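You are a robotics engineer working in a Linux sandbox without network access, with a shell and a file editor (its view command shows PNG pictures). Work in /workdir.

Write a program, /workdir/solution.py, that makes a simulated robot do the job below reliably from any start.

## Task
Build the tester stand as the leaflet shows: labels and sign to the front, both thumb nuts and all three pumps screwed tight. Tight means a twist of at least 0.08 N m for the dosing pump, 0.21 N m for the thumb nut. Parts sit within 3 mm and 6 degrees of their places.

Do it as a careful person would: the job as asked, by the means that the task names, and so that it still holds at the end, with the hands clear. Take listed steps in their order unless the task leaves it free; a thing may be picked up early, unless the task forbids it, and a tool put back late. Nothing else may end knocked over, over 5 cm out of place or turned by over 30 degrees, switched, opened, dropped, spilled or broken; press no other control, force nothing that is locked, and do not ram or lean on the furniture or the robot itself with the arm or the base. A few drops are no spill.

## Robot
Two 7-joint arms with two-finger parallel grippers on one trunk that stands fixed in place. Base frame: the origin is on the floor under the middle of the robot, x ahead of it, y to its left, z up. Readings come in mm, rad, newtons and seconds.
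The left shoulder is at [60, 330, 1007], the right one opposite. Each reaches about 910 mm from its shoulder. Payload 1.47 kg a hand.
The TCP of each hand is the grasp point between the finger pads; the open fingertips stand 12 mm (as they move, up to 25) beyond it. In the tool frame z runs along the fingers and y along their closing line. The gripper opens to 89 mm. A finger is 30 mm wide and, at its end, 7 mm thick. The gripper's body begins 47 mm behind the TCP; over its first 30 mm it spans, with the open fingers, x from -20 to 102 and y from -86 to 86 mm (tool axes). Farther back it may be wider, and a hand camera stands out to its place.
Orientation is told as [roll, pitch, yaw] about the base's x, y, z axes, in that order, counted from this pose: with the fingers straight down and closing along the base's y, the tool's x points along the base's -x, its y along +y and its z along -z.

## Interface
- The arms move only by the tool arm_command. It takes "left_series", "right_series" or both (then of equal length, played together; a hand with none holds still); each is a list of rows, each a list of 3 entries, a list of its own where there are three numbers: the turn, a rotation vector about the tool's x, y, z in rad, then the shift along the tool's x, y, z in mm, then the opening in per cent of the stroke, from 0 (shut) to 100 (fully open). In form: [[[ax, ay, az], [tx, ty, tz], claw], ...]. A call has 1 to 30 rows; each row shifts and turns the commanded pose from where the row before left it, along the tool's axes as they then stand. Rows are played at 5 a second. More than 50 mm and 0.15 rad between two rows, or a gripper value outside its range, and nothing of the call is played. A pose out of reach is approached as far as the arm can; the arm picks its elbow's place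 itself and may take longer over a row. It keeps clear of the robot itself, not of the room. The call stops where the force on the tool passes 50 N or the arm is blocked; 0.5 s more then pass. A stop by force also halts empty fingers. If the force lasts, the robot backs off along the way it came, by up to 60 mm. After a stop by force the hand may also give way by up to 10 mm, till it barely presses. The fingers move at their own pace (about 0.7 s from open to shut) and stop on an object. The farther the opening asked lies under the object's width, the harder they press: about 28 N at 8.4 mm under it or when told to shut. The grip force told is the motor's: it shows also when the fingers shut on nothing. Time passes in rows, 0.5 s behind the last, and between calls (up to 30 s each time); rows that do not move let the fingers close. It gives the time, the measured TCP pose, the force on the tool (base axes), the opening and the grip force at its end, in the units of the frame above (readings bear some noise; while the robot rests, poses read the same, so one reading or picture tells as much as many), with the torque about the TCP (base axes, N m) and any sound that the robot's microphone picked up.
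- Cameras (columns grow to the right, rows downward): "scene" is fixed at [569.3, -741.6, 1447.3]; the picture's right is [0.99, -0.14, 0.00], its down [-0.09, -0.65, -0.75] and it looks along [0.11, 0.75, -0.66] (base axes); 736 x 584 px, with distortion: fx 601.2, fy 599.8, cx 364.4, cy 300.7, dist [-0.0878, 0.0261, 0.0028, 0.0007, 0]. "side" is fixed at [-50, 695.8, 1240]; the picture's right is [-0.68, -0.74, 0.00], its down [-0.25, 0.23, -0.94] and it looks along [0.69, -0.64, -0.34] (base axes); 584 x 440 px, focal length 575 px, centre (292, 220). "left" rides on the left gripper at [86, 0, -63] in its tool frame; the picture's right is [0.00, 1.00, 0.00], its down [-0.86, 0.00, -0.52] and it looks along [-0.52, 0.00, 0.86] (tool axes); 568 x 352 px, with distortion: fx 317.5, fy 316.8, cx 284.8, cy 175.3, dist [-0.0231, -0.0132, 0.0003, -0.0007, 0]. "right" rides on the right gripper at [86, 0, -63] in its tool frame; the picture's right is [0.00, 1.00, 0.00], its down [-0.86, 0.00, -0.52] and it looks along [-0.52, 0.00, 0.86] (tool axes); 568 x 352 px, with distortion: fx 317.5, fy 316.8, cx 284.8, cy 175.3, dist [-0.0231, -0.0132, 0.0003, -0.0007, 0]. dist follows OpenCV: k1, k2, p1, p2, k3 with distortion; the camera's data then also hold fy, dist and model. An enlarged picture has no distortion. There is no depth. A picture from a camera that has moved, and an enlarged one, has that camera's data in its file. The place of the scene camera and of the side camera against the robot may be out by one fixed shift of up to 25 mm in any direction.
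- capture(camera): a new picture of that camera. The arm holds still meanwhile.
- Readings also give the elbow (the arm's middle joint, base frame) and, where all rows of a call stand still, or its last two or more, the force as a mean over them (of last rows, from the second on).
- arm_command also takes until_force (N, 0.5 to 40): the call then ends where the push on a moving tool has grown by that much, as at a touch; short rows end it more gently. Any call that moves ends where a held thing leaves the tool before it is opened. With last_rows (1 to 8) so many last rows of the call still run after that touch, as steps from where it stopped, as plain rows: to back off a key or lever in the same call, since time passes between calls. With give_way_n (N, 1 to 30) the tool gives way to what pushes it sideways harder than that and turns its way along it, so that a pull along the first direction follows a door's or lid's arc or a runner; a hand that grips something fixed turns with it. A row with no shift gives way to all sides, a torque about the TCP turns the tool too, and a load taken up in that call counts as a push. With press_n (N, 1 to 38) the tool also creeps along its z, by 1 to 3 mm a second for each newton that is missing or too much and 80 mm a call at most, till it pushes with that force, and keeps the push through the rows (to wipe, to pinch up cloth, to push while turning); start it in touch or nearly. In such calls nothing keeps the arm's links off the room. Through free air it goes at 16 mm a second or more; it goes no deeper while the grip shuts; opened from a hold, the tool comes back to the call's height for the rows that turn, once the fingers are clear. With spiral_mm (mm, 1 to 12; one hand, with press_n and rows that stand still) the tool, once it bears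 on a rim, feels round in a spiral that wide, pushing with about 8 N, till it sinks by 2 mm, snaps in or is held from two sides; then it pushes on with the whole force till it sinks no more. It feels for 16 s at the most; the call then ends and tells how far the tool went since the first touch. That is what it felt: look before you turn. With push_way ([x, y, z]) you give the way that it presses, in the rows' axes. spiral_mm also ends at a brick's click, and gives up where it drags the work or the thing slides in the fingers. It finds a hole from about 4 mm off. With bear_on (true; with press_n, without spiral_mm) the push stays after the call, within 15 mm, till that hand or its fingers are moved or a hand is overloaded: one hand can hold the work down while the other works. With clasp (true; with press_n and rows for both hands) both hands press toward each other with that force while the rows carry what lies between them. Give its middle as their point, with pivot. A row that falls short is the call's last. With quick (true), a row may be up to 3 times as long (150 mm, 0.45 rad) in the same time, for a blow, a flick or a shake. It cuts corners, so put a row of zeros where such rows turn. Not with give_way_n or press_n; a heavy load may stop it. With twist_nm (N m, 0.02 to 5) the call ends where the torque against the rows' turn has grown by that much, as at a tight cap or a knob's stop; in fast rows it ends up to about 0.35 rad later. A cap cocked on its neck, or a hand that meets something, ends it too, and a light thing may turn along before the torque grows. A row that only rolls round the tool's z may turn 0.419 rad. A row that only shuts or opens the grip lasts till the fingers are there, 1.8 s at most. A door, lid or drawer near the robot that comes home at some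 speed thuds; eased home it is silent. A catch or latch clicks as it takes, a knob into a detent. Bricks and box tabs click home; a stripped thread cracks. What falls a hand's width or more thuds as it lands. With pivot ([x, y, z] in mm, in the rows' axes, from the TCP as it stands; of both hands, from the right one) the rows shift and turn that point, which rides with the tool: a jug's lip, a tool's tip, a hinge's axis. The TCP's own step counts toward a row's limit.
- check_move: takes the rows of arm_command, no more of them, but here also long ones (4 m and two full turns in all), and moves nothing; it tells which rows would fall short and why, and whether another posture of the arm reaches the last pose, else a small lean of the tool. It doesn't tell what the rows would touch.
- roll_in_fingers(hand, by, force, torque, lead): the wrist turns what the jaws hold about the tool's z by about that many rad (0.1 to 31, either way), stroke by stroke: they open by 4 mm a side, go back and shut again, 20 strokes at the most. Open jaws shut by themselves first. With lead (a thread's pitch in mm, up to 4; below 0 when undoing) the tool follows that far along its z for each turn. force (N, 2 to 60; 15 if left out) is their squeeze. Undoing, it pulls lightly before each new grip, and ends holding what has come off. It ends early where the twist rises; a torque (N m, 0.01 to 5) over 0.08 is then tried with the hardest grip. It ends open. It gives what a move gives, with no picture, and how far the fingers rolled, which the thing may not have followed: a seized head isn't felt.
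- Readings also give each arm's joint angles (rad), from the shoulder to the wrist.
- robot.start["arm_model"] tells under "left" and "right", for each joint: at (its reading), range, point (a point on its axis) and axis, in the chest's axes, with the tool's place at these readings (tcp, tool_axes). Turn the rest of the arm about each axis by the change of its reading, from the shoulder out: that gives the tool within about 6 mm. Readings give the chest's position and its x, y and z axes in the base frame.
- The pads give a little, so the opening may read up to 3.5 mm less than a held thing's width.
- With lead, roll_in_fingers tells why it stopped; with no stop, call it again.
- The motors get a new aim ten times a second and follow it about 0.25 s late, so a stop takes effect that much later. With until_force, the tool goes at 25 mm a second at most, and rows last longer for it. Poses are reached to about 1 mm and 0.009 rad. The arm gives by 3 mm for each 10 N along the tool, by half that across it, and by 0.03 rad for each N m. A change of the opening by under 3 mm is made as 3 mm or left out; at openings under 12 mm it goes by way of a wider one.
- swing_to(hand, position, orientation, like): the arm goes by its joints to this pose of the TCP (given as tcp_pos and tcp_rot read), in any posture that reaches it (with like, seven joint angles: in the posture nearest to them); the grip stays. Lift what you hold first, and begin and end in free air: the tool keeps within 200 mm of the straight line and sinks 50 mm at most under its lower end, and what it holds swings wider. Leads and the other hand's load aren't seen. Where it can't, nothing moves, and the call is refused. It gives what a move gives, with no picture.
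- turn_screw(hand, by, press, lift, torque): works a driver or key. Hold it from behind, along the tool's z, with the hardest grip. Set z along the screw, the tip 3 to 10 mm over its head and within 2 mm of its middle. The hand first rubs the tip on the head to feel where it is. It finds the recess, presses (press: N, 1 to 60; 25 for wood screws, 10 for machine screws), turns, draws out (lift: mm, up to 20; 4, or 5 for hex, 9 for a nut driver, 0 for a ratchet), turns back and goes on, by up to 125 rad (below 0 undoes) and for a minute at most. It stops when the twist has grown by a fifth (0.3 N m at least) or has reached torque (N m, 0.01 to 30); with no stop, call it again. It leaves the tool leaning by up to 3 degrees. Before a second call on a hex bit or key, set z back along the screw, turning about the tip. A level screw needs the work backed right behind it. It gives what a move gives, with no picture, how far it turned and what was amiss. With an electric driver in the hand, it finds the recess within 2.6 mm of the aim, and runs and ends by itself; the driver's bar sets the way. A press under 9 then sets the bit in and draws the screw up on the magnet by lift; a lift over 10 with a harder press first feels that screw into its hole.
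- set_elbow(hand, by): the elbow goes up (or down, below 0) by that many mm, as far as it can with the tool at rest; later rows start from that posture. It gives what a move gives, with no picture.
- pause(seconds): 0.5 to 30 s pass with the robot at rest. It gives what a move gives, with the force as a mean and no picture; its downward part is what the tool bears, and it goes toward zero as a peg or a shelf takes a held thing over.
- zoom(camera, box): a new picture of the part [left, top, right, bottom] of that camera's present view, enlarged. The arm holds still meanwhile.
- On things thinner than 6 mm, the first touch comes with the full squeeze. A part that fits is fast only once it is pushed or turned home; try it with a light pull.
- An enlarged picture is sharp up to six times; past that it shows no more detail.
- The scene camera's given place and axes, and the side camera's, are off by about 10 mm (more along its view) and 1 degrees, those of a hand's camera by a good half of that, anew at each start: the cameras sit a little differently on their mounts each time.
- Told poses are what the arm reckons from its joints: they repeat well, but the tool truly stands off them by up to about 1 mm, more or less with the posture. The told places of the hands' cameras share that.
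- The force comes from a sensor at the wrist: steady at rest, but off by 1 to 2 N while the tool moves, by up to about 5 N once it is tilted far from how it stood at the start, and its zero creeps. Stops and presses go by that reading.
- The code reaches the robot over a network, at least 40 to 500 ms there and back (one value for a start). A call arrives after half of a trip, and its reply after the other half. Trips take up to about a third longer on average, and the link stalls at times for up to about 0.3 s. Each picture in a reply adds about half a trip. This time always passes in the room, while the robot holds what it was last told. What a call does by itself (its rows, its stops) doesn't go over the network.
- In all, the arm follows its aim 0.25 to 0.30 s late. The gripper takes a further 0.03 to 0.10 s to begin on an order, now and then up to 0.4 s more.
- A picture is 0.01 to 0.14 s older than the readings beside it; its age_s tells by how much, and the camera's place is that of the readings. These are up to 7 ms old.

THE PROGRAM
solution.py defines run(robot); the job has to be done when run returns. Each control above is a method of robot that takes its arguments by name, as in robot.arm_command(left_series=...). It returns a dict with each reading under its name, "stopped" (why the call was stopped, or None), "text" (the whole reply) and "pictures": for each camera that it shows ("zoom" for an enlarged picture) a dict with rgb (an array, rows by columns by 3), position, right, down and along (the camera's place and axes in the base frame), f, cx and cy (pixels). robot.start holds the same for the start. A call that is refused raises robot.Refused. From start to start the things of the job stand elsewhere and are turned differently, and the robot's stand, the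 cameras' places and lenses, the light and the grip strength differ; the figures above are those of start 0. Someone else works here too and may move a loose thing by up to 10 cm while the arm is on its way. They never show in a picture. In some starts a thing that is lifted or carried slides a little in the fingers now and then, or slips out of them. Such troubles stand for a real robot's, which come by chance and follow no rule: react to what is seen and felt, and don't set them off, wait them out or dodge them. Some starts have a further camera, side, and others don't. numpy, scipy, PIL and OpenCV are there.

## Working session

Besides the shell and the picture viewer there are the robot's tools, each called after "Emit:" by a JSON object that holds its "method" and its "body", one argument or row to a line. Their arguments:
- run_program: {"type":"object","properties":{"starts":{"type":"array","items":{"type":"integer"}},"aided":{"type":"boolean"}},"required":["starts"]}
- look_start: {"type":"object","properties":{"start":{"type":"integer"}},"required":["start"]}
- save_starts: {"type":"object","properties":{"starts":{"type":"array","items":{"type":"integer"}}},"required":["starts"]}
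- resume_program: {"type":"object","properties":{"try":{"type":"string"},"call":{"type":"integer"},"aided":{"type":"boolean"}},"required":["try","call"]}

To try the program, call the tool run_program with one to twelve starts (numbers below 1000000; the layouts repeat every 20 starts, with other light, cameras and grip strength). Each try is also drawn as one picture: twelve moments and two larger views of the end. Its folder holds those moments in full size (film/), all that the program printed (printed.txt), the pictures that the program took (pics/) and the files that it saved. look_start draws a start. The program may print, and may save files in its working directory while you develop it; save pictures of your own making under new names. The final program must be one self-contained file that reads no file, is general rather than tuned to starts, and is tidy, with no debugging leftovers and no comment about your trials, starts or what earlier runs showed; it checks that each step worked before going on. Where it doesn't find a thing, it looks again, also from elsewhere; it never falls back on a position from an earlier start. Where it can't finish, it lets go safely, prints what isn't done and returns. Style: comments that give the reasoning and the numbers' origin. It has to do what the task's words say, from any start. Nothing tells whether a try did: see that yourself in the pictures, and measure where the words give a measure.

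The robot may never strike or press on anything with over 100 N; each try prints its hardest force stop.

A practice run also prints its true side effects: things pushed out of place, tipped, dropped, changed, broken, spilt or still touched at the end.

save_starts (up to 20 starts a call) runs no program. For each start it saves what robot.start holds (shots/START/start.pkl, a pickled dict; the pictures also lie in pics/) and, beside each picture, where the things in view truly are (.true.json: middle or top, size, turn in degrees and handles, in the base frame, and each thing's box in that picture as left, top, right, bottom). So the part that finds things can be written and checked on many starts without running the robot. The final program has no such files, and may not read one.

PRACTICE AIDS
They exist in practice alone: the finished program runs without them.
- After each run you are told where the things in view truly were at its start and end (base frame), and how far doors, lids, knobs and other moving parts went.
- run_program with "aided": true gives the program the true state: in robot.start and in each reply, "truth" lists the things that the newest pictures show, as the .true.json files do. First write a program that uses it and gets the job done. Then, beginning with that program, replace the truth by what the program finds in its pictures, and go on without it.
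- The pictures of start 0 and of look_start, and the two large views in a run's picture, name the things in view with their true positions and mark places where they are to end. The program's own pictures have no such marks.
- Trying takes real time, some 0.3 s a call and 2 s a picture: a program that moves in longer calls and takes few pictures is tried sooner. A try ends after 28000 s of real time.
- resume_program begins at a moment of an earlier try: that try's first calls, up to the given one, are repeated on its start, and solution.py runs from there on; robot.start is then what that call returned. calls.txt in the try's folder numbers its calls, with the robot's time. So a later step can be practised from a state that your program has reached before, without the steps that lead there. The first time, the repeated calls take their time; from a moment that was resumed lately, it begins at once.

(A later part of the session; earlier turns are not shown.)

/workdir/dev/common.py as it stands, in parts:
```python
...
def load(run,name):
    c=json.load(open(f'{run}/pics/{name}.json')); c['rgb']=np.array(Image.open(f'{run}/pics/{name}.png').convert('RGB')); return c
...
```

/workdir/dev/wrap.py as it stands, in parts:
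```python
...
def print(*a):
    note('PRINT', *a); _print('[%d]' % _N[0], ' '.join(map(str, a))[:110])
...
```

```bash
cd /workdir && cat src/e_find.py src/f_scene.py
```

```text
# --------------------------------------------------------------------------------------------
# Finding parts in pictures
# --------------------------------------------------------------------------------------------

CELL = 3.0                                                  # mm to a cell of the top view
TOP_VIEW = np.stack(np.meshgrid(np.arange(497, 870, CELL), np.arange(-630, 631, CELL), indexing="ij"), -1)
SURE = 0.5              # share of a part's expected edges that must be found for it to count as seen


def at_height(xy, z):
    return np.concatenate([xy, np.full(xy.shape[:-1] + (1,), float(z))], -1)


def covered(shot, things):
    """Mask of the pixels that these things take up in a shot."""
    mask = np.zeros(shot.rgb.shape[:2], np.uint8)
    for thing in things:
        for solid in thing.solids:
            corners = (solid.lo + solid.hi) / 2 + (solid.hi - solid.lo + 2) / 2 * grid(*[(1, 1)] * 3)
            seen = shot.camera.inv(thing.place(shot)(corners))
            if seen[:, 2].min() > 5:
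                cv2.fillConvexPoly(mask, cv2.convexHull(np.clip(shot.pixels(seen), -5e3, 5e3).astype(np.int32)), 1)
    return mask > 0


def above_bench(shot, part, bench):
    """For each pixel, how far it lies above the bench in the part's tone. Most of the bench in view is bare."""
    tone = part.tone(cv2.GaussianBlur(shot.rgb, (0, 0), 1.0)).astype(np.float32)
    uv = shot.project(at_height(TOP_VIEW[4::4, ::4], bench))
    return tone - np.median(sample(tone, uv[shot.within(uv)]))


def likeness(shot, part, bench):
    """For each pixel, from 0 to 1, how much it has the part's colour."""
    above = above_bench(shot, part, bench)
    return np.clip(np.minimum(above - part.contrast[0], part.contrast[1] - above) / 0.15 + 0.5, 0, 1)


def slide(view, mask):
    return cv2.filter2D(view, -1, mask, borderType=cv2.BORDER_CONSTANT)


def candidates(shots, part, stances, others, bench):
    """Poses at which the part's colour fills its cross-sections and ends round them, the best first.

    A stance is a pose that gives the height and the axes. The pictures are laid out as top views at
    three heights within the part, and its cross-sections at these heights are slid over them.
    """
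    layers = []
    for shot in shots:
        free = ~covered(shot, [fingers(shot)] + [o for o in others if o.tone is part.tone])
        layers.append(np.dstack([likeness(shot, part, bench) * free, free]).astype(np.float32))
    own = Thing(part.name, [s for s in part.solids if s.own])
    body, found = surface(own.solids, 6.0), []
    for stance in stances:
        radius = np.linalg.norm((body @ stance.R.T)[:, :2], axis=1).max()
        heights = np.quantile((body @ stance.R.T)[:, 2], [0.2, 0.5, 0.8])
        views = np.zeros((3,) + TOP_VIEW.shape, np.float32)
        for view, height in zip(views, heights):
            for shot, layer in zip(shots, layers):
                uv = shot.project(at_height(TOP_VIEW, stance.p[2] + height))
                view += sample(layer, uv) * shot.within(uv)[..., None]
        cells = grid((radius + 10, CELL), (radius + 10, CELL))
        side = math.isqrt(len(cells))
        own.pose = Pose(R=stance.R)
        gaps = np.array([own.distance(at_height(cells, height)).reshape(side, side) for height in heights])
        masks = np.dstack(list(gaps < 1) + [np.abs(gaps.min(0) - 7) < 3]).astype(np.float32)
        best, best_yaw = np.zeros(TOP_VIEW.shape[:2]), np.zeros(TOP_VIEW.shape[:2])
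        for yaw in yaws_to_try(part, stance)[0]:
            turned = cv2.warpAffine(masks, cv2.getRotationMatrix2D((side // 2, side // 2), yaw, 1), (side, side))
            *cores, halo = cv2.split(turned)
            inside = sum(slide(view, core) for view, core in zip(views, cores))
            around = slide(views.mean(0), halo)
            score = inside[..., 0] / np.maximum(inside[..., 1], 0.7 * np.sum(cores))
            score -= 0.6 * around[..., 0] / np.maximum(around[..., 1], 0.3 * halo.sum())
            best_yaw[score > best], best = yaw, np.maximum(best, score)
        for _ in range(4):
            cell = np.unravel_index(best.argmax(), best.shape)
            if best[cell] > 0.2:
                found.append((best[cell], Pose(vec(*TOP_VIEW[cell], stance.p[2]), rz(best_yaw[cell]) @ stance.R)))
            best[np.linalg.norm(TOP_VIEW - TOP_VIEW[cell], axis=-1) < 25] = 0
    return sorted(found, key=lambda f: -f[0])


def yaws_to_try(part, stance):
    """Yaws for the search by colour, and further turns from the best of those for the search by edges."""
    period = part.period if stance.tilt < 45 else 360
    length = np.abs(stance.R @ (part.hi - part.lo))[:2].max()
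    if length > 80:
        return np.arange(-period / 2, period / 2, 5.0), np.linspace(-5, 5, 7)
    return [0.0], np.arange(-period / 2, period / 2, period / 20) if period else [0.0]


def surface(solids, spacing):
    """Points all over the faces of solids, about `spacing` apart."""
    out = []
    for solid in solids:
        axes = [np.linspace(a, b, math.ceil((b - a) / spacing) + 1) for a, b in zip(solid.lo, solid.hi)]
        points = np.stack(np.meshgrid(*axes), -1).reshape(-1, 3)
        points = points[Box(*zip(solid.lo, solid.hi)).distance(points) > -1e-6]
        if isinstance(solid, Rod):
            way = (points - solid.mid)[:, :2]
            points[:, :2] = solid.mid[:2] + unit(way) * np.abs(way).max(1, keepdims=True)
        out.append(points)
    return np.concatenate(out)


def refine(shots, part, others, spread=(3, 3, 0, 0, 0, 4), reaches=(3, 2, 2)):
    """Fit the part's pose to its edges, from where it is thought to be. Gives the share of edges found."""
    return agreement(fit([(s, part) for s in shots], [Free(part, "pose", spread)], others, reaches))


def home_in(shots, part, pose, turns, others, span=7.5):
    """Search the edges within `span` mm of a pose and at these turns from it, then fit."""
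    poses = [Pose(pose.p, rz(yaw) @ pose.R) for yaw in turns]
    search(shots, part, poses, grid((span, 1.5), (span, 1.5), (0, 1)), others)
    return refine(shots, part, others)


def find(shots, part, stances, others, bench):
    """Look for a part all over the bench. Sets its pose, or leaves it as it was if the part isn't seen."""
    best, best_pose = 0.0, part.pose
    for fill, pose in candidates(shots, part, stances, others, bench)[:4]:
        if fill + 1 > best:
            share = home_in(shots, part, pose, yaws_to_try(part, pose)[1], others)
            if share > SURE and fill + share > best:
                best, best_pose = fill + share, part.pose
    part.pose = best_pose
    return best > 0


def find_fingers(hand, shots):
    """Shift the camera's mount, which may be 15 mm off its told place, till the fingers fit the pictures."""
    seen = fingers(shots[0])
    search(shots, seen, [Pose()], grid((15, 1.5), (12, 1.5), (20, 2)), [])
    hand.mount = hand.mount.shifted(-seen.pose.p)
    fit([(s, fingers(s)) for s in shots], [Free(hand, "mount", (9, 9, 9, 0, 0, 0))], [], (3, 2, 2))


def calibrate(hand, shots, base, others):
    """Fit the camera's mount and the base's pose to views of the base from several sides, and to the fingers."""
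    rough, outlines = base.pose, []
    for shot in shots:
        # Each view is matched on its own first: a mount that is off by a degree moves the base by 5 mm,
        # which is more than the distance between its many parallel edges.
        home_in([shot], base, rough, np.linspace(-3, 3, 7), others, span=12)
        free = Free(base, "pose", (4, 4, 6, 1, 1, 2))
        views = fit([(shot, base), (shot, fingers(shot))], [free], others, (3, 2, 2))
        outlines += views if agreement(views) > SURE else []
    base.pose = rough
    frees = [Free(hand, "mount", (5, 5, 5, 1, 1, 1)), Free(base, "pose", (9, 9, 9, 0, 0, 3))]
    if outlines:
        solve(outlines, frees, (30, 15, 8, 4, 2))
    pairs = [(shot, thing) for shot in shots for thing in (base, fingers(shot))]
    frees += [Free(shot, "tool", (0.5, 0.5, 0.5, 0.1, 0.1, 0.1)) for shot in shots]     # the arm's error in each posture
    return agreement([o for o in fit(pairs, frees, others, (2, 1.5, 1.5)) if o.thing is base])


def face_label(shots, bottle, others, bench):
    """Turn a bottle's model by quarter turns till its label is on the side that lacks the bottle's colour.

    In the bottle's tone a label lies below the bench and a bare side 0.3 or more above it, but both
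    grow pale when seen at a slant. Gives False if the pictures show neither the label nor three bare sides.
    """
    mid, half = (bottle.label.lo + bottle.label.hi) / 2, (bottle.label.hi - bottle.label.lo) / 2
    patch, sides = mid + 0.7 * half * grid((0, 1), (1, 0.25), (1, 0.25)), [bottle.pose @ Pose(R=rz(90 * k)) for k in range(4)]
    tones, squarest = np.full(4, np.nan), np.full(4, 0.25)
    for shot in shots:
        above, around = above_bench(shot, bottle, bench), [o for o in others if o is not bottle] + [fingers(shot)]
        for k, side in enumerate(sides):
            facing, uv = unit(shot.camera.p - side(mid)) @ -side.R[:, 0], shot.project(side(patch))
            seen = shot.within(uv) & ~hidden(shot, side(patch), around)
            if facing > squarest[k] and seen.mean() > 0.4:
                tones[k], squarest[k] = np.median(sample(above, uv[seen])), facing
    choices = np.flatnonzero(tones < 0.05 if (tones < 0.05).any() else ~(tones > 0.25))
    if len(choices) == 1:
        bottle.pose = sides[choices[0]]
    return len(choices) == 1


# --------------------------------------------------------------------------------------------
# The bench: what stands where, how the hands get about, and where they look
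# --------------------------------------------------------------------------------------------

MARGIN = 15.0           # kept from everything on free paths; the arm strays by a few mm at speed
BENCH = 740.0           # the bench's height as a first guess; the survey measures it under the base


def hand_solids(width):
    """The gripper with its camera and wrist, in the tool's frame, measured on pictures of it."""
    half, tip = width / 2, tip_reach(width)
    span = max(60, half + 42)
    solids = [Box((-20, 20), (-span, span), (-78, -40)), Box((20, 102), (-25, 25), (-100, -47)),
              Box((-53, 53), (-60, 60), (-150, -78)), Rod(0, 0, 55, (-250, -150))]
    for s in (1, -1):
        for low, high, thickness in ((0, 6, 9), (6, 40, 16), (40, 50, 27), (50, 64, 40)):
            solids.append(Box((-15, 15), (s * half, s * (half + thickness)), (tip - high, tip - low)))
    return solids


@functools.lru_cache(maxsize=None)
def hand_points(width):
    """Points on the hand: close on the fingers' ends, which pass walls of 3.5 mm, wider apart elsewhere."""
    return np.concatenate([surface([s], 3.2 if s.hi[2] > 0 else 9.0) for s in hand_solids(width)])


class Scene:
    def __init__(self, robot):
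        self.hands = [Hand(robot, "left"), Hand(robot, "right")]
        self.bench = BENCH
        self.base, self.tray, self.plate, self.sign = Base(), Tray(), Plate(), Sign()
        self.bottles = {"yellow": Bottle("yellow", yellow), "green": Bottle("green", green),
                        "orange": Bottle("orange", orange)}
        self.nuts = [Nut("thumb nut") for _ in STUDS]
        self.pumps = [Pump("dosing pump") for _ in POCKETS]
        # In the order in which they are looked for: a large part hides a small one of its colour.
        self.parts = [self.sign, *self.bottles.values(), self.plate, self.tray, *self.pumps, *self.nuts]
        self.fixtures, self.parked = [], set()

    def things(self):
        return [p for p in [self.base] + self.parts if p.pose is not None and not p.lost] + self.fixtures

    def stand(self):
        return [self.base] + [p for p in self.parts if p.holder is self.base and not p.lost]

    def other(self, hand):
        return self.hands[hand is self.hands[0]]

    # Keeping clear

    def obstacles(self, hand, but=None):
        """What a hand may run into. The far end of the bench isn't surveyed, so it counts as taken."""
        room = [Box((480, 1500), (-1000, 1000), (self.bench - 40, self.bench)), Box((890, 1500), (-1000, 1000), (0, 1500))]
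        things = [t for t in self.things() if t.holder is not hand and t is not but] + [Thing("room", room, pose=Pose())]
        other = self.other(hand)
        if other in self.parked or other.load not in (None, but):       # else it will go aside first
            forearm = other.pose(-WRIST * EZ) - other.elbow
            axes = turn(unit(np.cross(EZ, forearm)) * math.acos(unit(forearm)[2]))
            things += [Thing("other hand", hand_solids(other.width), pose=other.pose),
                       Thing("other arm", [Rod(0, 0, 75, (0, np.linalg.norm(forearm) + 50))], pose=Pose(other.elbow, axes))]
        return things

    def clearances(self, hand, poses, opening, but=None, loaded=True):
        """For each pose, the gap between the hand with its load and all else, up to a little over the margin."""
        cloud = hand_points(round(opening))
        if hand.load and loaded:
            cloud = np.concatenate([cloud, hand.load.pose(surface(hand.load.solids, 6.0))])
        points = np.array([pose(cloud) for pose in poses])
        gaps = np.full(len(poses), MARGIN + 5)
        lows, highs = points.min(1), points.max(1)
        for thing in self.obstacles(hand, but):
            corners = thing.place()(thing.corners)
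            low, high = corners.min(0) - MARGIN - 5, corners.max(0) + MARGIN + 5
            for i in np.flatnonzero(((highs > low) & (lows < high)).all(1)):
                near = points[i][((points[i] > low) & (points[i] < high)).all(1)]
                if len(near):
                    gaps[i] = min(gaps[i], thing.distance(near).min())
        return gaps

    def route(self, hand, goal):
        """Poses to go through to a goal: the shortest way that keeps the margin, over things or before them."""
        start, opening = hand.pose, hand.width if hand.load else max(hand.width, hand.opening)
        ways = [(goal,)]
        for rise in (0, 25, 55, 100, 160):
            for lane in (900, 650, 570, 480):
                top = max(start.p[2], goal.p[2]) + rise
                ways.append(tuple(Pose((min(p.p[0], lane), p.p[1], top), p.R) for p in (start, goal)) + (goal,))
        ends = self.clearances(hand, [start, hand.eased(goal)], opening)
        best, best_way = -MARGIN / 2, None
        for way in sorted(ways, key=lambda w: sum(np.linalg.norm(b.p - a.p) for a, b in zip((start,) + w, w))):
            poses = [p for a, b in zip((start,) + way, way) for p in hand.line(a, b, 18.0, 9.0)]
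            if not all(hand.reaches(p) for p in poses[1:]):
                continue
            # The ends may lie closer to things than the margin; it is asked for by degrees from there.
            needed = np.full(len(poses), MARGIN)
            for end, gap in zip((start, goal), ends):
                away = np.array([np.linalg.norm(p.p - end.p) + angle_between(p, end) for p in poses])
                needed = np.minimum(needed, gap - 1 + 0.2 * away)
            spare = (self.clearances(hand, poses, opening) - needed).min()
            if spare > best:
                best, best_way = spare, way
            if spare >= 0:
                break
        if best_way is None:
            raise Trouble("the %s hand has no clear way" % hand.name)
        return best_way

    def travel(self, hand, goal):
        """Bring a hand to a pose on a clear way. The other one, if it is empty, goes aside first."""
        if not self.other(hand).load:
            self.park(self.other(hand))
        if not hand.load and max(abs(hand.joints[0]), abs(hand.joints[2])) > 1.9:
            self.park(hand)
        self.parked.discard(hand)
        hand.move(*self.route(hand, goal), step=30.0 if hand.load else 45.0)

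    def park(self, hand):
        """To the hand's own side, before the bench and above the tallest part.

        The first and third joint wind up against each other when the upper arm passes the vertical,
        till one is at its end. Here there is room to unwind them.
        """
        if hand not in self.parked:
            rest = Pose(hand.shoulder + vec(420, 70 * hand.side, 15), hand_axes(180))
            hand.move(*self.route(hand, rest), step=45.0)
            if abs(hand.joints[2]) > 1.0:
                hand.swing(rest)
            self.parked.add(hand)

    # Looking

    def view(self, target, yaw, slope, distance):
        """A list of one shot of a point from about this direction; empty if no free hand gets there."""
        hands = sorted((h for h in self.hands if not h.load), key=lambda h: np.linalg.norm(h.shoulder - target) + 150 * (h in self.parked))
        for off in (0, 15, -15, 30, -30):
            for hand in hands:
                pose = hand.viewpoint(target, yaw + off, slope, distance)
                if hand.manages(pose, 0.0, EZ) and self.clearances(hand, [pose], STROKE)[0] > MARGIN:
                    hand.opening = STROKE
                    try:
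                        self.travel(hand, pose)
                    except Trouble:
                        continue
                    return [hand.look()]
        return []

    def survey(self):
        """Find the base, calibrate both hand cameras on it, and find the parts.

        Nothing is known yet, so these views are all from above the height of the tallest part.
        """
        shots = []
        for hand in self.hands:
            pose = hand.viewpoint(vec(630, 290 * hand.side, BENCH + 50), 12 * hand.side, 44, 380)
            hand.swing(pose)
            hand.move(pose)
            shots.append(hand.look())
        for hand in self.hands:
            side = hand.side
            hand.move(hand.viewpoint(vec(690, 0, BENCH + 30), 0, 33, 300))
            views = [hand.look()]
            find_fingers(hand, [s for s in shots + views if s.hand is hand])
            if self.base.pose is None:
                found = candidates(views, self.base, [Pose((0, 0, BENCH))], [], BENCH)
                if not found:
                    raise Trouble("the base is not in the middle of the bench")
                self.base.pose = found[0][1]
            for point, yaw, slope in (((-15, 0, 30), 150, 14), ((-10, 20 * side, 30), -100, 33)):
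                hand.move(hand.viewpoint(self.base.pose(point), yaw * side, slope, 260))
                views.append(hand.look())
            first = self.base.pose
            if calibrate(hand, views, self.base, []) < SURE:
                raise Trouble("the base does not look as it should")
            if hand is self.hands[1]:
                # The arms may differ by 4 mm on where the base is. All places are kept as the first one has them.
                hand.rebase(first.p - self.base.pose.p, shots + views)
                self.base.pose = first
            hand.move(hand.pose.shifted(vec(-60, 0, 60)), hand.viewpoint(vec(640, 290 * side, BENCH + 50), 100 * side, 25, 330))
            shots += [views[1], hand.look()]
            self.park(hand)
        self.bench = self.base.pose.p[2]
        for part in self.parts:
            part.lost = not find(shots, part, [Pose((0, 0, self.bench + part.fixture))], self.things(), self.bench)
        for part in self.parts:
            if part.lost:
                self.locate(part)
        self.set_fixtures()
        for bottle in self.bottles.values():
            self.read_label(bottle, shots)

    def set_fixtures(self):
        """The plate's rest, the sign's holder and the pumps' rack lie under the parts that come in them."""
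        row = sorted((pump.pose.p for pump in self.pumps), key=lambda p: p[1])
        along = row[-1] - row[0]
        rack = Pose(np.mean(row, 0), rz(math.degrees(math.atan2(-along[0], along[1]))))
        self.fixtures = [
            Thing("rest", [Box((-24, 24), (-122, 122), (-16, -12)), Box((-24, 24), (100, 108), (-12, 0)),
                           Box((-24, 24), (-108, -100), (-12, 0))], pose=self.plate.pose),
            Thing("holder", [Box((-12, 12), (-90, 90), (-6, 22)), Box((-12, 12), (-100, 100), (-6, 0))], pose=self.sign.pose),
            Thing("rack", [Box((-20, 20), (-100, 100), (-92, 0)), Box((-20, 20), (-116, 116), (-92, -86))], pose=rack)]

    def locate(self, part):
        """Find a part anew: round the place where it was last, then along the whole bench."""
        spots = [vec(640, y, self.bench) for y in (-400, -200, 0, 200, 400)]
        if part.pose is not None:
            last = vec(*part.place().p[:2], self.bench)
            spots = [last] + sorted(spots, key=lambda p: np.linalg.norm(p - last))
        part.holder, part.pose, part.lost = None, None, True
        stances = [Pose((0, 0, self.bench + height)) for height in {0.0, part.fixture}]
        for spot in spots:
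            side = 1 if spot[1] > 0 else -1
            shots = self.view(spot, 0, 35, 380) + self.view(spot, 100 * side, 25, 350)
            if shots and find(shots, part, stances, self.things(), self.bench):
                part.lost = False
                if isinstance(part, Bottle):
                    self.read_label(part, shots)
                return
        raise Trouble("the %s is nowhere to be seen" % part.name)

    def read_label(self, bottle, shots):
        """Turn a bottle's model to its label, looking at one side after another till that is seen."""
        bottle.label.drawn = False
        for yaw in sorted((wrap(bottle.pose.yaw + 90 * k) for k in range(4)), key=abs) + [None]:
            if face_label(shots, bottle, self.things(), self.bench):
                bottle.label.drawn = True
                return
            if yaw is not None:
                closer = self.view(bottle.pose((0, 0, 50)), yaw, 45, 240)
                if closer:
                    home_in(closer, bottle, bottle.pose, np.linspace(-12, 12, 7), self.things())
                shots = shots + closer
        raise Trouble("the label of the %s can't be seen" % bottle.name)
```

```bash
cd /workdir && cat src/g_job.py
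```

```text
# --------------------------------------------------------------------------------------------
# The job
# --------------------------------------------------------------------------------------------

TRIES = 10
# After a miss the part is measured more closely. If that misses too, the aim is varied by the cameras' error.
AIMS = ((0, 0), (0, 0), (1.2, 0), (-1.2, 0), (0, 1.2), (0, -1.2))
FIT = 2.2               # mm by which the opening may miss a held part's width; a nut's corners make 1.6
SHORT = 3.0             # mm by which a part may miss its seat: the task's limit
APPROACH = 70.0         # height above a grip at which the tips clear the part and the camera has it in the middle


class Job(Scene):

    # Choosing hand and grip

    def suits(self, hand, part, grip, place, gap):
        """Whether a hand can come down to this grip with the part at `place`, and lift it out of its seat."""
        tool, foot = place @ grip, grip.inv(part.foot)
        return hand.manages(tool, part.play, foot) and hand.manages(tool.up(part.depth + 5), 3.5, foot) and \
            self.clearances(hand, [tool, tool.up(25), tool.up(50)], part.opening, part, loaded=False).min() > gap

    def plan(self, part, start, goals):
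        """A hand and a grip that serve both where the part is and at one of the goals; None if there are none."""
        hands = sorted(self.hands, key=lambda h: np.linalg.norm(h.shoulder - start.p))
        for gap in (5.0, 1.5):
            for grip in part.grips():
                for hand in hands:
                    if self.suits(hand, part, grip, start, gap) and any(self.suits(hand, part, grip, g, 1.0) for g in goals):
                        return hand, grip
        return None

    def free_spots(self, part):
        """Places on the bench to set a part down, the nearest to the middle first."""
        body = surface(part.solids, 8.0)
        others = [t for t in self.things() if t is not part]
        for x, y in sorted(grid((60, 30), (450, 30)) + vec(575, 0), key=lambda p: np.hypot(p[0] - 560, p[1] / 3)):
            spot = Pose((x, y, self.bench))
            if min(t.distance(spot(body)).min() for t in others) > 25:
                yield spot

    def fetch(self, part, goals):
        """Get the part into a hand that can take it to a goal, by way of a free spot if none can at once."""
        for _ in range(3):
            if part.holder in self.hands:
                if any(self.suits(part.holder, part, part.pose.inv, goal, 0.0) for goal in goals):
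                    return
                self.set_down(part, goals)
            if part.lost:
                self.locate(part)
            relays = (self.plan(part, part.place(), [s]) for s in self.free_spots(part) if self.plan(part, s, goals))
            plan = self.plan(part, part.place(), goals) or next(filter(None, islice(relays, 8)), None)
            if plan is None:
                part.lost = True
                raise Trouble("no hand can take the %s where it is" % part.name)
            self.pick(part, *plan)
        raise Trouble("no hand can bring the %s to its place" % part.name)

    # Taking up and setting down

    def pick(self, part, hand, grip):
        part.holder, part.pose = None, part.place()
        hand.opening = STROKE       # out of the camera's way
        self.travel(hand, (part.pose @ grip).up(APPROACH))
        # It may have been moved since it was last seen.
        if home_in([hand.look()], part, part.pose, (-3, 0, 3) if part.period else (0,), self.things(), span=4.5) < SURE:
            part.lost = True
            raise Trouble("the %s is not where it was" % part.name)
        tool = part.pose @ grip
        hand.set_opening(part.opening)
        hand.move(tool.up(APPROACH - 15))
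        if hand.feel(tool):
            part.lost = True
            raise Trouble("the fingers met something above the %s" % part.name)
        self.take_hold(hand, part, grip)
        if hand.feel(tool.up(part.depth + 8), 12.0):        # the stand would move at 15 N
            self.let_go(part, None, part.place())
            raise Trouble("the %s does not come free" % part.name)

    def take_hold(self, hand, part, grip):
        hand.set_opening(part.width - 12)       # 8.4 mm under the width gives the full squeeze
        if abs(hand.width - part.width) > FIT:
            part.lost = True
            raise Trouble("the fingers shut to %.1f mm on the %s" % (hand.width, part.name))
        hand.load, part.holder, part.pose = part, hand, grip.inv

    def align(self, shots):
        """Fit the stand to the first shot and the others to the stand: each arm errs by up to 1 mm with its posture."""
        def fitted():
            frees = [Free(self.base, "pose", (1.5, 1.5, 0.5, 0, 0, 0.4))]
            frees += [Free(shot, "tool", (1.5, 1.5, 1.5, 0.2, 0.2, 0.2)) for shot in shots[1:]]
            return agreement(fit([(shot, thing) for shot in shots for thing in self.stand()], frees, self.things(), (4, 2, 2)))

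        if not shots:
            raise Trouble("no hand gets to where it sees the stand")
        if fitted() > SURE:
            return
        # It is loose on the bench and may have been pushed, by up to 10 cm.
        near, kept = fitted(), self.base.pose
        turned = [Pose(kept.p, rz(yaw) @ kept.R) for yaw in np.linspace(-30, 30, 21)]
        search(shots, self.base, turned, grid((105, 3), (105, 3), (0, 1)), self.things(), blur=2.5)
        home_in(shots, self.base, self.base.pose, np.linspace(-2, 2, 5), self.things(), span=4.5)
        if fitted() < max(near + 0.1, SURE):
            self.base.pose = kept
            if near < 0.8 * SURE:
                raise Trouble("the stand can't be made out")

    def sight(self, part, closely):
        """Measure how a held part sits in the fingers, against the stand.

        The pads fix all but its slide and its turn between them. Its own hand's picture tells little of
        depth, so in doubt the other hand looks too, and the part is searched for in case it has slid far.
        """
        hand, held, others = part.holder, part.pose, self.things()
        shots, spread = [hand.look()], (2, 0.2, 1.5, 0, part.sway, 0)
        self.align(shots)
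        if not closely and refine(shots, part, others, spread, (8, 4, 2, 2)) > 0.75:
            return
        part.pose = held
        shots += self.view(part.place()(part.middle) - EZ * part.depth / 2, 20 * hand.side, 60, 290)
        self.park(self.other(hand))
        self.align(shots)
        spread = (2, 0.3, 2, 0.2, max(part.sway, 1.0), 0.2)
        near, kept = refine(shots, part, others, spread, (5, 3, 2, 2)), part.pose
        leans = [Pose(R=ry(lean)) @ held for lean in np.linspace(-14, 14, 15)]
        search(shots, part, leans, grid((12, 1.5), (0, 1), (12, 1.5)), others)
        far = refine(shots, part, others, spread)
        if far < near + 0.08:
            part.pose = kept
        if max(near, far) < SURE:
            raise Trouble("the %s does not look as it should in the fingers" % part.name)

    def let_go(self, part, holder, pose, rise=APPROACH):
        hand = part.holder
        hand.set_opening(part.opening)
        hand.load, part.holder, part.pose = None, holder, pose
        if rise:
            hand.move(hand.pose.up(rise), step=20.0)

    def set_down(self, part, goals):
        """Put a held part on a free spot from which it can be taken to a goal."""
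        hand, grip = part.holder, part.pose.inv
        spot = next((s for s in self.free_spots(part) if self.suits(hand, part, grip, s, 0.5) and self.plan(part, s, goals)), None)
        if spot is None:
            raise Trouble("there is no free spot for the %s" % part.name)
        self.travel(hand, (spot @ grip).up(25))
        hand.feel((spot @ grip).up(-5))
        self.let_go(part, None, spot)

    def height(self, part, seat):
        """How far a held part's foot is above where it is when the part sits in a seat."""
        return (part.place()(part.foot) - (self.base.pose @ seat)(part.foot))[2]

    def insert(self, part, seats, above=0.0):
        """Fetch a part and lower it into one of the seats, or onto a thread that takes `above` it. Gives the seat."""
        self.fetch(part, [self.base.pose @ seat.up(above) for seat in seats])
        hand = part.holder
        seat = next(s for gap in (5.0, 0.0) for s in seats
                    if self.suits(hand, part, part.pose.inv, self.base.pose @ s.up(above), gap))

        def tool(height):
            return (self.base.pose @ seat @ part.pose.inv).shifted(vec(*AIMS[part.misses % len(AIMS)], above + height))

        self.travel(hand, tool(part.depth + 20))
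        self.sight(part, closely=part.misses > 0)
        hand.settle(tool(part.depth + 3))
        hand.feel(tool(-3))
        if self.height(part, seat) - above > SHORT:     # it bears on a rim: the seats have 1 mm of play at most
            note("spiral", part.name, round(self.height(part, seat) - above, 1))
            hand.press(6.0, spiral_mm=3.0)
        short = self.height(part, seat) - above
        note("short", part.name, round(short, 1))
        if short > SHORT:
            part.misses += 1
            raise Trouble("the %s stopped %.1f mm above its seat" % (part.name, short))
        return seat

    def recover(self, part):
        """After trouble: bring the hands up into free air, and note whether the part is still held."""
        for hand in self.hands:
            if hand.load and abs(hand.width - hand.load.width) > FIT:
                hand.load.pose, hand.load.holder, hand.load.lost, hand.load = hand.load.place(), None, True, None
            if hand not in self.parked:
                if not hand.load and hand.opening < part.opening:
                    hand.set_opening(part.opening)
                if hand.pose(hand.foot())[2] < self.bench + 170:
                    hand.go(hand.pose.up(part.depth + 10 if hand.load else APPROACH), step=15.0)

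    def persist(self, part, step, *arguments):
        """Do a step of the leaflet, looking afresh and trying again when something goes wrong."""
        for _ in range(TRIES):
            try:
                return step(part, *arguments)
            except Trouble as trouble:
                print("trouble:", trouble)
                self.recover(part)
        raise Trouble("the %s could not be fitted" % part.name)

    def put_in(self, part, seats):
        seat = self.insert(part, seats)
        self.let_go(part, self.base, seat)
        self.check(part)

    def check(self, part):
        """Look at a part that has been let go, in doubt from more sides. It has to be where it was put."""
        seat, shots = part.pose, []
        for yaw in (0, 40, -40):
            shots += self.view(part.place()(part.middle), yaw, 55, 260)
            self.align(shots)
            part.lost = refine(shots, part, self.things(), (1.5, 1.5, 3, 2, part.play, 4 * (part.period > 0)), (5, 3, 2)) < SURE
            seen, part.pose = part.place(), seat
            off = np.linalg.norm((seen(part.middle) - part.place()(part.middle))[:2])
            rise = (seen(part.corners) - part.place()(part.corners))[:, 2].max()
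            note("check", part.name, part.lost, round(off, 1), round(rise, 1), part.place().inv @ seen)
            if not part.lost and max(off, rise) < SHORT:
                break
        else:
            part.holder, part.pose = None, seen
            raise Trouble("the %s is not in its seat" % part.name)
        if isinstance(part, Bottle):
            part.holder, part.pose = None, part.place()
            self.read_label(part, shots)
            if abs(wrap(part.pose.yaw - self.base.pose.yaw)) > 45:
                raise Trouble("the label of the %s is not to the front" % part.name)
            part.holder, part.pose = self.base, seat

    # Screwing

    def arc(self, hand, part, tool):
        """The widest span of the last joint (from, to) over which the open hand can turn round a part."""
        rolls = np.linspace(-ROLL_LIMIT + 3, ROLL_LIMIT - 3, 34)
        poses = [hand.eased(Pose(tool.p, rz(roll - hand.roll(tool)) @ tool.R)) for roll in rolls]
        free = np.r_[False, self.clearances(hand, poses, part.opening, part, loaded=False) > 1.0, False]
        changes = np.flatnonzero(np.diff(free)).reshape(-1, 2)
        if not len(changes):
            raise Trouble("there is no room to turn the %s" % part.name)
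        first, end = max(changes, key=lambda c: c[1] - c[0])
        return rolls[first + (first > 0)], rolls[end - 1 - (end < len(rolls))]

    def stroke(self, hand, thread, end):
        """Turn a held part till the last joint is at `end`, pressing lightly. True once it is tight."""
        while hand.roll(hand.pose) > end + 5:
            stopped = hand.twist(hand.roll(hand.pose) - end, thread.pace, press_n=3.5, twist_nm=thread.snug)
            if stopped and "torque grew" not in stopped:
                raise Trouble("the %s hand stopped: %s" % (hand.name, stopped))
            if stopped:
                # The stop may be a jolt. A tight thread keeps up its torque through further small steps.
                torques = [0.0, 0.0]
                while len(torques) < 10 and torques[-2] < thread.tight and hand.roll(hand.pose) > end - 3:
                    hand.twist(2.3, 2.3)
                    torques = sorted(torques + [hand.moment[2]])
                if torques[-2] > thread.enough:
                    return True
        return False

    def screw(self, part, seat):
        """Screw a part tight that sits on its thread, held or not, and let go of it."""
        thread, middle = part.thread, Pose((self.base.pose @ seat).p)
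        hand = min(self.hands, key=lambda h: (h.load is not part, h.stretch(middle @ part.grips()[0]) + 3 * (h in self.parked)))
        low, high = self.arc(hand, part, middle @ part.grip((0, 0, thread.tips), 180))
        needed, turned = 360 * thread.start / thread.pitch, 0.0
        while turned < 2 * needed:
            if not hand.load:
                tool = middle @ part.grip((0, 0, thread.tips), part.place().yaw)
                back = thread.symmetry * math.floor((high + 2 - hand.roll(tool)) / thread.symmetry)
                tool = Pose(tool.p, rz(back) @ tool.R)
                hand.opening = part.opening
                if np.linalg.norm((hand.pose(hand.foot()) - middle.p)[:2]) < 5:
                    hand.twist(hand.roll(hand.pose) - hand.roll(tool), 23.0)
                else:
                    self.travel(hand, tool.up(APPROACH))
                    self.align([hand.look()])
                    tool = tool.shifted((self.base.pose @ seat).p - middle.p)
                    middle = Pose((self.base.pose @ seat).p)
                if thread.lift:
                    hand.move(tool.up(thread.lift - 5))
                    if hand.feel(tool):
                        raise Trouble("the fingers met something above the %s" % part.name)
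                else:
                    hand.move(tool)
                self.take_hold(hand, part, part.place().inv @ hand.pose)
            before, tight = hand.roll(hand.pose), False
            try:
                if not turned:      # the thread takes at once only under a push; a pump then ends with its nozzle in front
                    hand.press(4.0)
                tight = self.stroke(hand, thread, low)
            finally:        # whatever happens, the hand must not rise with it: it would lift the stand
                turned += before - hand.roll(hand.pose)
                rest = 0.0 if tight else thread.start * max(1 - turned / needed, 0)
                pose = Pose(seat.up(rest).p, rz(part.place().yaw - self.base.pose.yaw))
                note("stroke", part.name, self.base.pose.inv @ part.place(), round(turned), tight)
                self.let_go(part, self.base, pose, APPROACH if tight else thread.lift)
            if tight:
                note("TIGHT", part.name, "turned", round(turned), "yaw", round(pose.yaw))
                return self.check(part)
        raise Trouble("the %s does not come tight" % part.name)

    def screw_on(self, part, seats):
        start = part.thread.start
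        if part.holder is self.base:        # an earlier try got it onto its thread
            self.check(part)
        else:
            seat, hand = self.insert(part, seats, start), part.holder
            if part.pose.tilt > 1.5:        # it has to be taken straight to be turned
                hand.press(4.0)
                self.let_go(part, self.base, seat.up(start))
                self.check(part)
        self.screw(part, seats[0])

    # The sign

    def slot_in(self, sign, seat):
        """The slot is only 0.6 mm wider and longer than the sign, so a corner goes in first and finds the end."""
        self.fetch(sign, [self.base.pose @ seat])
        hand = sign.holder

        def tool(x, y, height, lean):
            """With the corner this far from its place, and the bottom edge rising from it by `lean` degrees."""
            corner = Pose(sign.foot)
            return self.base.pose @ seat @ corner @ Pose((x, y, height), rx(lean)) @ corner.inv @ sign.pose.inv

        self.travel(hand, tool(0, 4, 32, 3))
        self.sight(sign, closely=True)
        for x in (0, 1.5, -1.5, 3, -3):
            hand.move(tool(x, 4, 20, 3), step=10.0)
            if not hand.feel(tool(x, 4, 11, 3), 3.0):
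                break
        else:
            raise Trouble("the corner of the sign does not find the slot")
        hand.move(tool(x, -1, 11, 3), step=2.0)
        hand.feel(tool(0, -1, -3, 1), 3.0)
        short = self.height(sign, seat)
        note("short", sign.name, x, round(short, 1))
        if short > SHORT:
            raise Trouble("the sign stopped %.1f mm above its seat" % short)
        self.let_go(sign, self.base, seat)

    def set_upright(self, sign, seat):
        """Nudge the sign upright, where it stands on its own edge. Leaning in the slot's play, its middle is 5 mm off.

        It tips over from 1.2 degrees on, so a finger brings it to just short of upright and lets it settle.
        """
        sign.holder, sign.pose, gap = self.base, seat, 14.0      # leaning, its top is 10 mm off
        astride = self.base.pose @ seat @ sign.grip((0, 37, 171), 90, -50)
        hand = min(self.hands, key=lambda h: h.stretch(astride))
        hand.opening = 2 * gap + sign.width
        self.travel(hand, astride.up(40))
        hand.move(astride, step=10.0)
        for _ in range(TRIES):
            hand.play([hand.pose] * 10)
            leans = [seat @ Pose(R=ry(lean)) for lean in np.linspace(-3.5, 3.5, 15)]
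            share = search([hand.look()], sign, leans, grid((0, 1), (1.5, 1.5), (1.5, 1.5)), self.things())
            off, sign.pose = sign.pose(sign.middle)[0] - seat.p[0], seat
            note("lean", round(off, 1), round(share, 2))
            if abs(off) < SHORT - 0.8:
                break
            way = self.base.pose.R[:, 0] * -np.sign(off)
            hand.move(astride.shifted(way * (gap - 1)), step=1.0)
            hand.move(astride, step=3.0)
        hand.move(astride.up(APPROACH), step=20.0)

    def fit_sign(self, sign, seat):
        if sign.lost or np.linalg.norm(sign.place().p - (self.base.pose @ seat).p) > 2 * SHORT or sign.holder in self.hands:
            self.slot_in(sign, seat)
        self.set_upright(sign, seat)
        self.check(sign)

    def steps(self):
        """The leaflet's steps in their order: the part, what is done with it, and where."""
        yield self.tray, self.put_in, [Pose((RECESS, 0, FLOOR), rz(yaw)) for yaw in (0, 180)]
        for colour, y in sorted(POCKETS.items(), key=lambda item: item[1]):
            yield self.bottles[colour], self.put_in, [Pose((ROW, y, FLOOR))]
        yield self.plate, self.put_in, [Pose((ROW, 0, SHOULDER), rz(yaw)) for yaw in (0, 180)]
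        for nut, y in zip(sorted(self.nuts, key=lambda n: n.place().p[1]), STUDS):
            yield nut, self.screw_on, [Pose((ROW, y, SHOULDER + 5), rz(yaw)) for yaw in range(0, 360, 30)]
        for pump, y in zip(sorted(self.pumps, key=lambda p: p.place().p[1]), sorted(POCKETS.values())):
            yield pump, self.screw_on, [Pose((ROW, y, FLOOR + NECK_TOP - 11))]
        yield self.sign, self.fit_sign, Pose((SLOT, 0, FLOOR))


    def withdraw(self):
        """Set down what the hands still hold, and take them out of the way."""
        for hand in self.hands:
            try:
                if hand.load:
                    self.set_down(hand.load, None)
                self.park(hand)
            except Trouble as trouble:
                print("trouble:", trouble)


def run(robot):
    job = Job(robot)
    job.survey()
    for part, step, where in list(job.steps()):
        job.persist(part, step, where)
    for hand in job.hands:
        if not hand.load:
            job.park(hand)
```

```bash
cd /workdir && ls dev runs | head -120; cat dev/b.sh dev/wrap.py dev/com3.py dev/res.py dev/ed.py dev/T dev/s4.py; nproc; free -g
```

```text
dev:
T
a1.py
b.sh
c1.py
cal.py
com2.py
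com3.py
common.py
e1.py
e10.py
e11.py
e12.py
e13.py
e14.py
e15.py
e16.py
e17.py
e18.py
e2.py
e3.py
e4.py
e5.py
e6.py
e7.py
e8.py
e9.py
ed.py
g1.py
g10.py
g2.py
g3.py
g4.py
g5.py
g6.py
g7.py
g8.py
g9.py
kin.py
l1.py
l2.py
lib0.py
lib1.py
mk.sh
models0.py
mont.py
mounts0.pkl
mounts1.pkl
mounts2.pkl
res.py
s1.py
s2.py
s3.py
s4.py
showlog.py
t1.py
util.py
v0.py
v1.py
v2.py
wrap.py
x1.py
x2.py
x3.py
x4.py

runs:
002_start1
003_start1
004_start1
005_start1
007_start0
008_start0
009_start1
009_start2
009_start3
009_start4
010_start0
011_start0
012_start0
013_start0
014_start0
015_start0
016_start0
017_start0
018_start0
019_start0
022_start21
022_start26
022_start30
022_start31
022_start32
022_start33
022_start34
022_start35
022_start36
022_start37
022_start38
022_start39
023_start0
024_start0
025_start0
026_start0
026_start41
026_start42
026_start44
027_start44
028_start44
029_start41
029_start44
030_start44
031_start44
032_start42
032_start44
032_start45
032_start46
033_start47
033_start48
033_start49
033_start50
#!/bin/bash
cd /workdir; cat src/*.py dev/wrap.py "$@" > solution.py; python3 -c "import solution" && wc -l solution.py


# ---- dev wrapper ----
import pickle, time, traceback, os
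np.set_printoptions(precision=2, suppress=True, linewidth=220)
_LOG, _TR, _JOB, _N = [], [], [], [0]
def note(*a):
    _TR.append('   # ' + ' '.join(str(x) for x in a))
def _state(job):
    who = lambda h: None if h is None else h.name
    return dict(parts=[(None if p.pose is None else (p.pose.p, p.pose.R), who(p.holder), p.lost, getattr(getattr(p, 'label', None), 'drawn', None)) for p in [job.base] + job.parts],
                fix=[(f.pose.p, f.pose.R) for f in job.fixtures], bench=job.bench,
                hands=[(h.pose.p, h.pose.R, h.width, h.opening, h.mount.p, h.mount.R, h in job.parked) for h in job.hands], offs=[h.offset for h in job.hands])
class _Spy:
    def __init__(s, r): s._r = r; s.start = r.start
    def __getattr__(s, name):
        f = getattr(s._r, name)
        if name == 'Refused': return f
        def call(**k):
            r = f(**k); _N[0] += 1
            hn = k.get('hand') or k.get('camera') or ('left' if 'left_series' in k else 'right')
            if hn not in ('left', 'right'): hn = 'left'
            rows = k.get(hn + '_series')
            line = '%d t=%.1f %s %s' % (_N[0], r.get('clock', 0), name[:4], hn[0])
            if name == 'capture':
                line += ' shot %d' % len(_LOG)
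                _LOG.append((_N[0], hn, _state(_JOB[0]), r["pictures"].get(hn), r.get("truth")))
            elif hn + '_tcp_pos' in r:
                P = Pose(r[hn + '_tcp_pos'], Rotation.from_euler('xyz', r[hn + '_tcp_rot']).as_matrix() @ DOWN)
                line += ' n=%d %s %s F%s M%s w=%.1f' % (len(rows or []), {a: b for a, b in k.items() if a in ('until_force', 'press_n', 'twist_nm', 'spiral_mm')} or '', P,
                    np.array(r[hn + '_wrist_force']), np.array(r[hn + '_moment']), r[hn + '_width'])
                line += ' q[%s]' % ' '.join('%.1f' % q for q in r[hn + '_joint angles'])
                if r['stopped']: line += ' STOP ' + r['stopped'][:110]
                line += ''.join(' | ' + l[:160] for l in r['text'].split('\n') if any(w in l for w in ('sound', 'out of reach', 'spiral', 'heard')))
            _TR.append(line)
            return r
        return call
def _traced(owner, name):
    f = owner[name] if isinstance(owner, dict) else getattr(owner, name)
    def g(*a, **k):
        t = time.process_time(); r = f(*a, **k)
        p = [x for x in a if isinstance(x, Part)]
        note(name, *[(x.name, x.pose) for x in p], r if not isinstance(r, float) else round(r, 2), 'cpu %.1f' % (time.process_time() - t), a[0].base.pose if name == 'align' else '')
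        return r
    owner.__setitem__(name, g) if isinstance(owner, dict) else setattr(owner, name, g)
for _n in ('refine', 'find', 'calibrate', 'face_label'): _traced(globals(), _n)
for _n in ('sight', 'align', 'arc'): _traced(Job, _n)
_init = Job.__init__
def _init2(self, robot):
    _init(self, robot); _JOB.append(self)
Job.__init__ = _init2
_persist = Job.persist
def _persist2(self, part, *a):
    note('==== STEP', part.name, 'call', _N[0]); _CK.append((_N[0], _state(self))); return _persist(self, part, *a)
Job.persist = _persist2
_CK = []
_print = print
def print(*a):
    note('PRINT', *a); _print('[%d]' % _N[0], ' '.join(map(str, a))[:110])
_run = run
def run(robot):
    t = time.time()
    try:
        _run(_Spy(robot))
    except Trouble as tr:
        note(traceback.format_exc()); _print("GAVE UP", tr)
    except Exception:
        note(traceback.format_exc()); _print(traceback.format_exc()[-500:])
    finally:
        _CK.append((_N[0], _state(_JOB[0])))
        _print('calls', _N[0], 'shots', len(_LOG), 'wall %.0f' % (time.time() - t))
        open('trace.txt', 'w').write('\n'.join(_TR)); pickle.dump((_LOG, _CK), open('log.pkl', 'wb'))
exec(open('/workdir/dev/com2.py').read())
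def note(*a): print(*a)
class FakeRobot:
    start=pickle.load(open('/workdir/shots/0/start.pkl','rb'))
def setstate(job,st):
    H={h.name:h for h in job.hands}; H['base']=job.base; H[None]=None
    for h,(p,R,w,o,mp,mR,pk) in zip(job.hands,st['hands']):
        h.pose=Pose(p,R); h.width=w; h.opening=o; h.mount=Pose(mp,mR); h.load=None
    for q,(pose,who,lost,lab) in zip([job.base]+job.parts,st['parts']):
        q.pose=None if pose is None else Pose(*pose); q.holder=H[who]; q.lost=lost
        if lab is not None: q.label.drawn=lab
        if who in('left','right'): H[who].load=q
    job.bench=st['bench']
    for h,o in zip(job.hands,st.get('offs',[np.zeros(3)]*2)): h.shoulder=h.shoulder+o-h.offset; h.offset=o
    job.parked={h for h,x in zip(job.hands,st['hands']) if x[6]}
    if st['fix']:
        keep=[(q,q.pose) for q in job.parts]
        for q in job.parts: q.pose=Pose(np.random.rand(3))
        job.set_fixtures()
        for q,p in keep: q.pose=p
        for f,p in zip(job.fixtures,st['fix']): f.pose=Pose(*p)
_C={}
def logof(run):
    if run not in _C: _C[run]=pickle.load(open(f'/workdir/runs/{run}/log.pkl','rb'))
    return _C[run]
def at(run,i):
    """job and shot at shot i"""
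    L,CK=logof(run); n,hn,st,pic,tr=L[i]; job=Job(FakeRobot); setstate(job,st)
    return job,Shot(pic,job.hands[hn=='right'])
def show(run,ids,out='pics/m.png',cols=2,wires=True,size=(852,528)):
    ims=[]
    for i in ids:
        j,s=at(run,i); ims.append(wire(s,[t for t in j.things() if t.tone is not None] if wires else [],sc=2))
    mont(ims,out,cols=cols,labels=list(ids),flip=False,size=size)
# usage: res.py RUN CHECKPOINT experiment.py   -> builds solution.py for resume_program, prints the call number
import sys,pickle,base64,subprocess,re
run,ck,exp=sys.argv[1],int(sys.argv[2]),sys.argv[3]
L,CK=pickle.load(open(f'/workdir/runs/{run}/log.pkl','rb'))
n,st=CK[ck]
s0=pickle.load(open('/workdir/shots/0/start.pkl','rb'))
start={k:v for k,v in s0.items() if k.endswith(('tcp_pos','tcp_rot','wrist_force','moment','width','elbow','angles')) or k=='chest position'}
start['pictures']={h:{k:[float(x) for x in s0['pictures'][h][k]] for k in('position','right','down','along')} for h in('left','right')}
src=open('/workdir/dev/com3.py').read(); ss=src[src.index('def setstate'):src.index('_C={}')]
import numpy as np
def plain(x):
    if isinstance(x,np.ndarray): return x.tolist()
    if isinstance(x,dict): return {k:plain(v) for k,v in x.items()}
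    if isinstance(x,(list,tuple)): return [plain(v) for v in x]
    if isinstance(x,np.generic): return x.item()
    return x
open('/tmp/res_extra.py','w').write(f'''
_ST={plain(st)!r}
_ST['offs']=[np.array(o) for o in _ST.get('offs',[[0.,0,0]]*2)]
_START={plain(start)!r}
{ss}
def _run(spy):
    spy.start=_START
    job=Job(spy); setstate(job,_ST)
    r=spy.pause(seconds=0.5)
    for h in job.hands: h.read(r)
    experiment(job)
'''+open(exp).read())
subprocess.run(['/workdir/dev/b.sh','/tmp/res_extra.py']); print('resume',run,'call',n, [c[0] for c in CK])
def sub(p,*pairs):
    p='/workdir/'+p; s=open(p).read()
    for a,b in zip(pairs[::2],pairs[1::2]):
        assert s.count(a)==1,(p,a,s.count(a)); s=s.replace(a,b)
    open(p,'w').write(s)
def cut(p,a,b,new):
    p='/workdir/'+p; s=open(p).read(); assert s.count(a)==1,(a,s.count(a)); i=s.index(a); j=s.index(b,i+1) if b else len(s)
    open(p,'w').write(s[:i]+new+s[j:])
#!/bin/bash
# T RUN FROM TO : compact trace between calls
awk -v a=$2 -v b=$3 '/^[0-9]+ /{n=$1} n>=a && n<=b' /workdir/runs/$1/trace.txt | grep -v "# arc\|# align None" | sed 's/ q\[[^]]*\]//; s/ t=[0-9.]*//; s/arm_ //; s/ cpu [0-9.]*//; s/stopped in row/row/; s/the force on the tool changed by as much as was asked.*/touch/' | { [ -n "$4" ] && cat || sed 's/ M\[[^]]*\]//'; } | cut -c1-190
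exec(open('dev/com3.py').read())
run=sys.argv[1]; w=sys.argv[2]=='w'; show(run,[int(a) for a in sys.argv[3:]],wires=w,cols=2 if len(sys.argv)<8 else 3,size=(852,528) if len(sys.argv)<8 else (640,397))
2
               total        used        free      shared  buff/cache   available
Mem:               3           0           3           0           0           3
Swap:              0           0           0
```

```bash
cd /workdir && python3 -c "
import pickle
s=pickle.load(open('shots/0/start.pkl','rb'))
for h in ('left','right'):
    m=s['arm_model'][h]
    for k,v in m.items(): print(h,k,v)
"
```

```text
left at [-0.57823, -0.26058, -0.02548, 1.95198, -0.00785, 1.45089, 2.53963]
left range [[-3.05433, 3.05433], [-2.02458, 2.05949], [-3.05433, 3.05433], [-0.05236, 3.15905], [-3.05433, 3.05433], [-1.65806, 3.10669], [-3.05433, 3.05433]]
left point [[60.0, 330.0, 0.0], [60.0, 330.0, 0.0], [-3.2, 288.7, 283.1], [38.5, 317.6, 296.6], [326.1, 515.8, 332.3], [326.1, 515.8, 332.3], [388.7, 558.9, 235.3]]
left axis [[0.0, 0.0, -1.0], [-0.5466, 0.8374, 0.0], [0.2158, 0.1408, -0.9662], [-0.567, 0.8237, -0.0066], [-0.8182, -0.5622, 0.1204], [-0.5662, 0.8243, 0.0013], [0.0014, -0.0006, 1.0]]
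left slides [False, False, False, False, False, False, False]
left tcp [388.5, 559.0, 85.5]
left tool_axes [[-1.0, 0.0002, 0.0013], [0.0002, 1.0, 0.0006], [-0.0014, 0.0006, -1.0]]
right at [1.30184, -0.74316, -0.72187, 2.15269, -0.466, 1.58999, -2.42531]
right range [[-3.05433, 3.05433], [-2.02458, 2.05949], [-3.05433, 3.05433], [-0.05236, 3.15905], [-3.05433, 3.05433], [-1.65806, 3.10669], [-3.05433, 3.05433]]
right point [[60.0, -330.0, 0.0], [60.0, -330.0, 0.0], [7.3, -521.1, 215.7], [48.5, -502.4, 242.4], [328.4, -304.4, 318.4], [328.4, -304.4, 318.4], [385.9, -254.6, 221.5]]
right axis [[0.0, 0.0, 1.0], [-0.964, 0.2657, 0.0], [-0.1798, -0.6523, 0.7363], [-0.5943, 0.6685, 0.4471], [0.7537, 0.6569, 0.0196], [-0.657, 0.7539, -0.0023], [0.0018, -0.0014, -1.0]]
right slides [False, False, False, False, False, False, False]
right tcp [386.1, -254.8, 71.7]
right tool_axes [[-1.0, -0.0004, -0.0018], [-0.0004, 1.0, -0.0014], [0.0018, -0.0014, -1.0]]
```

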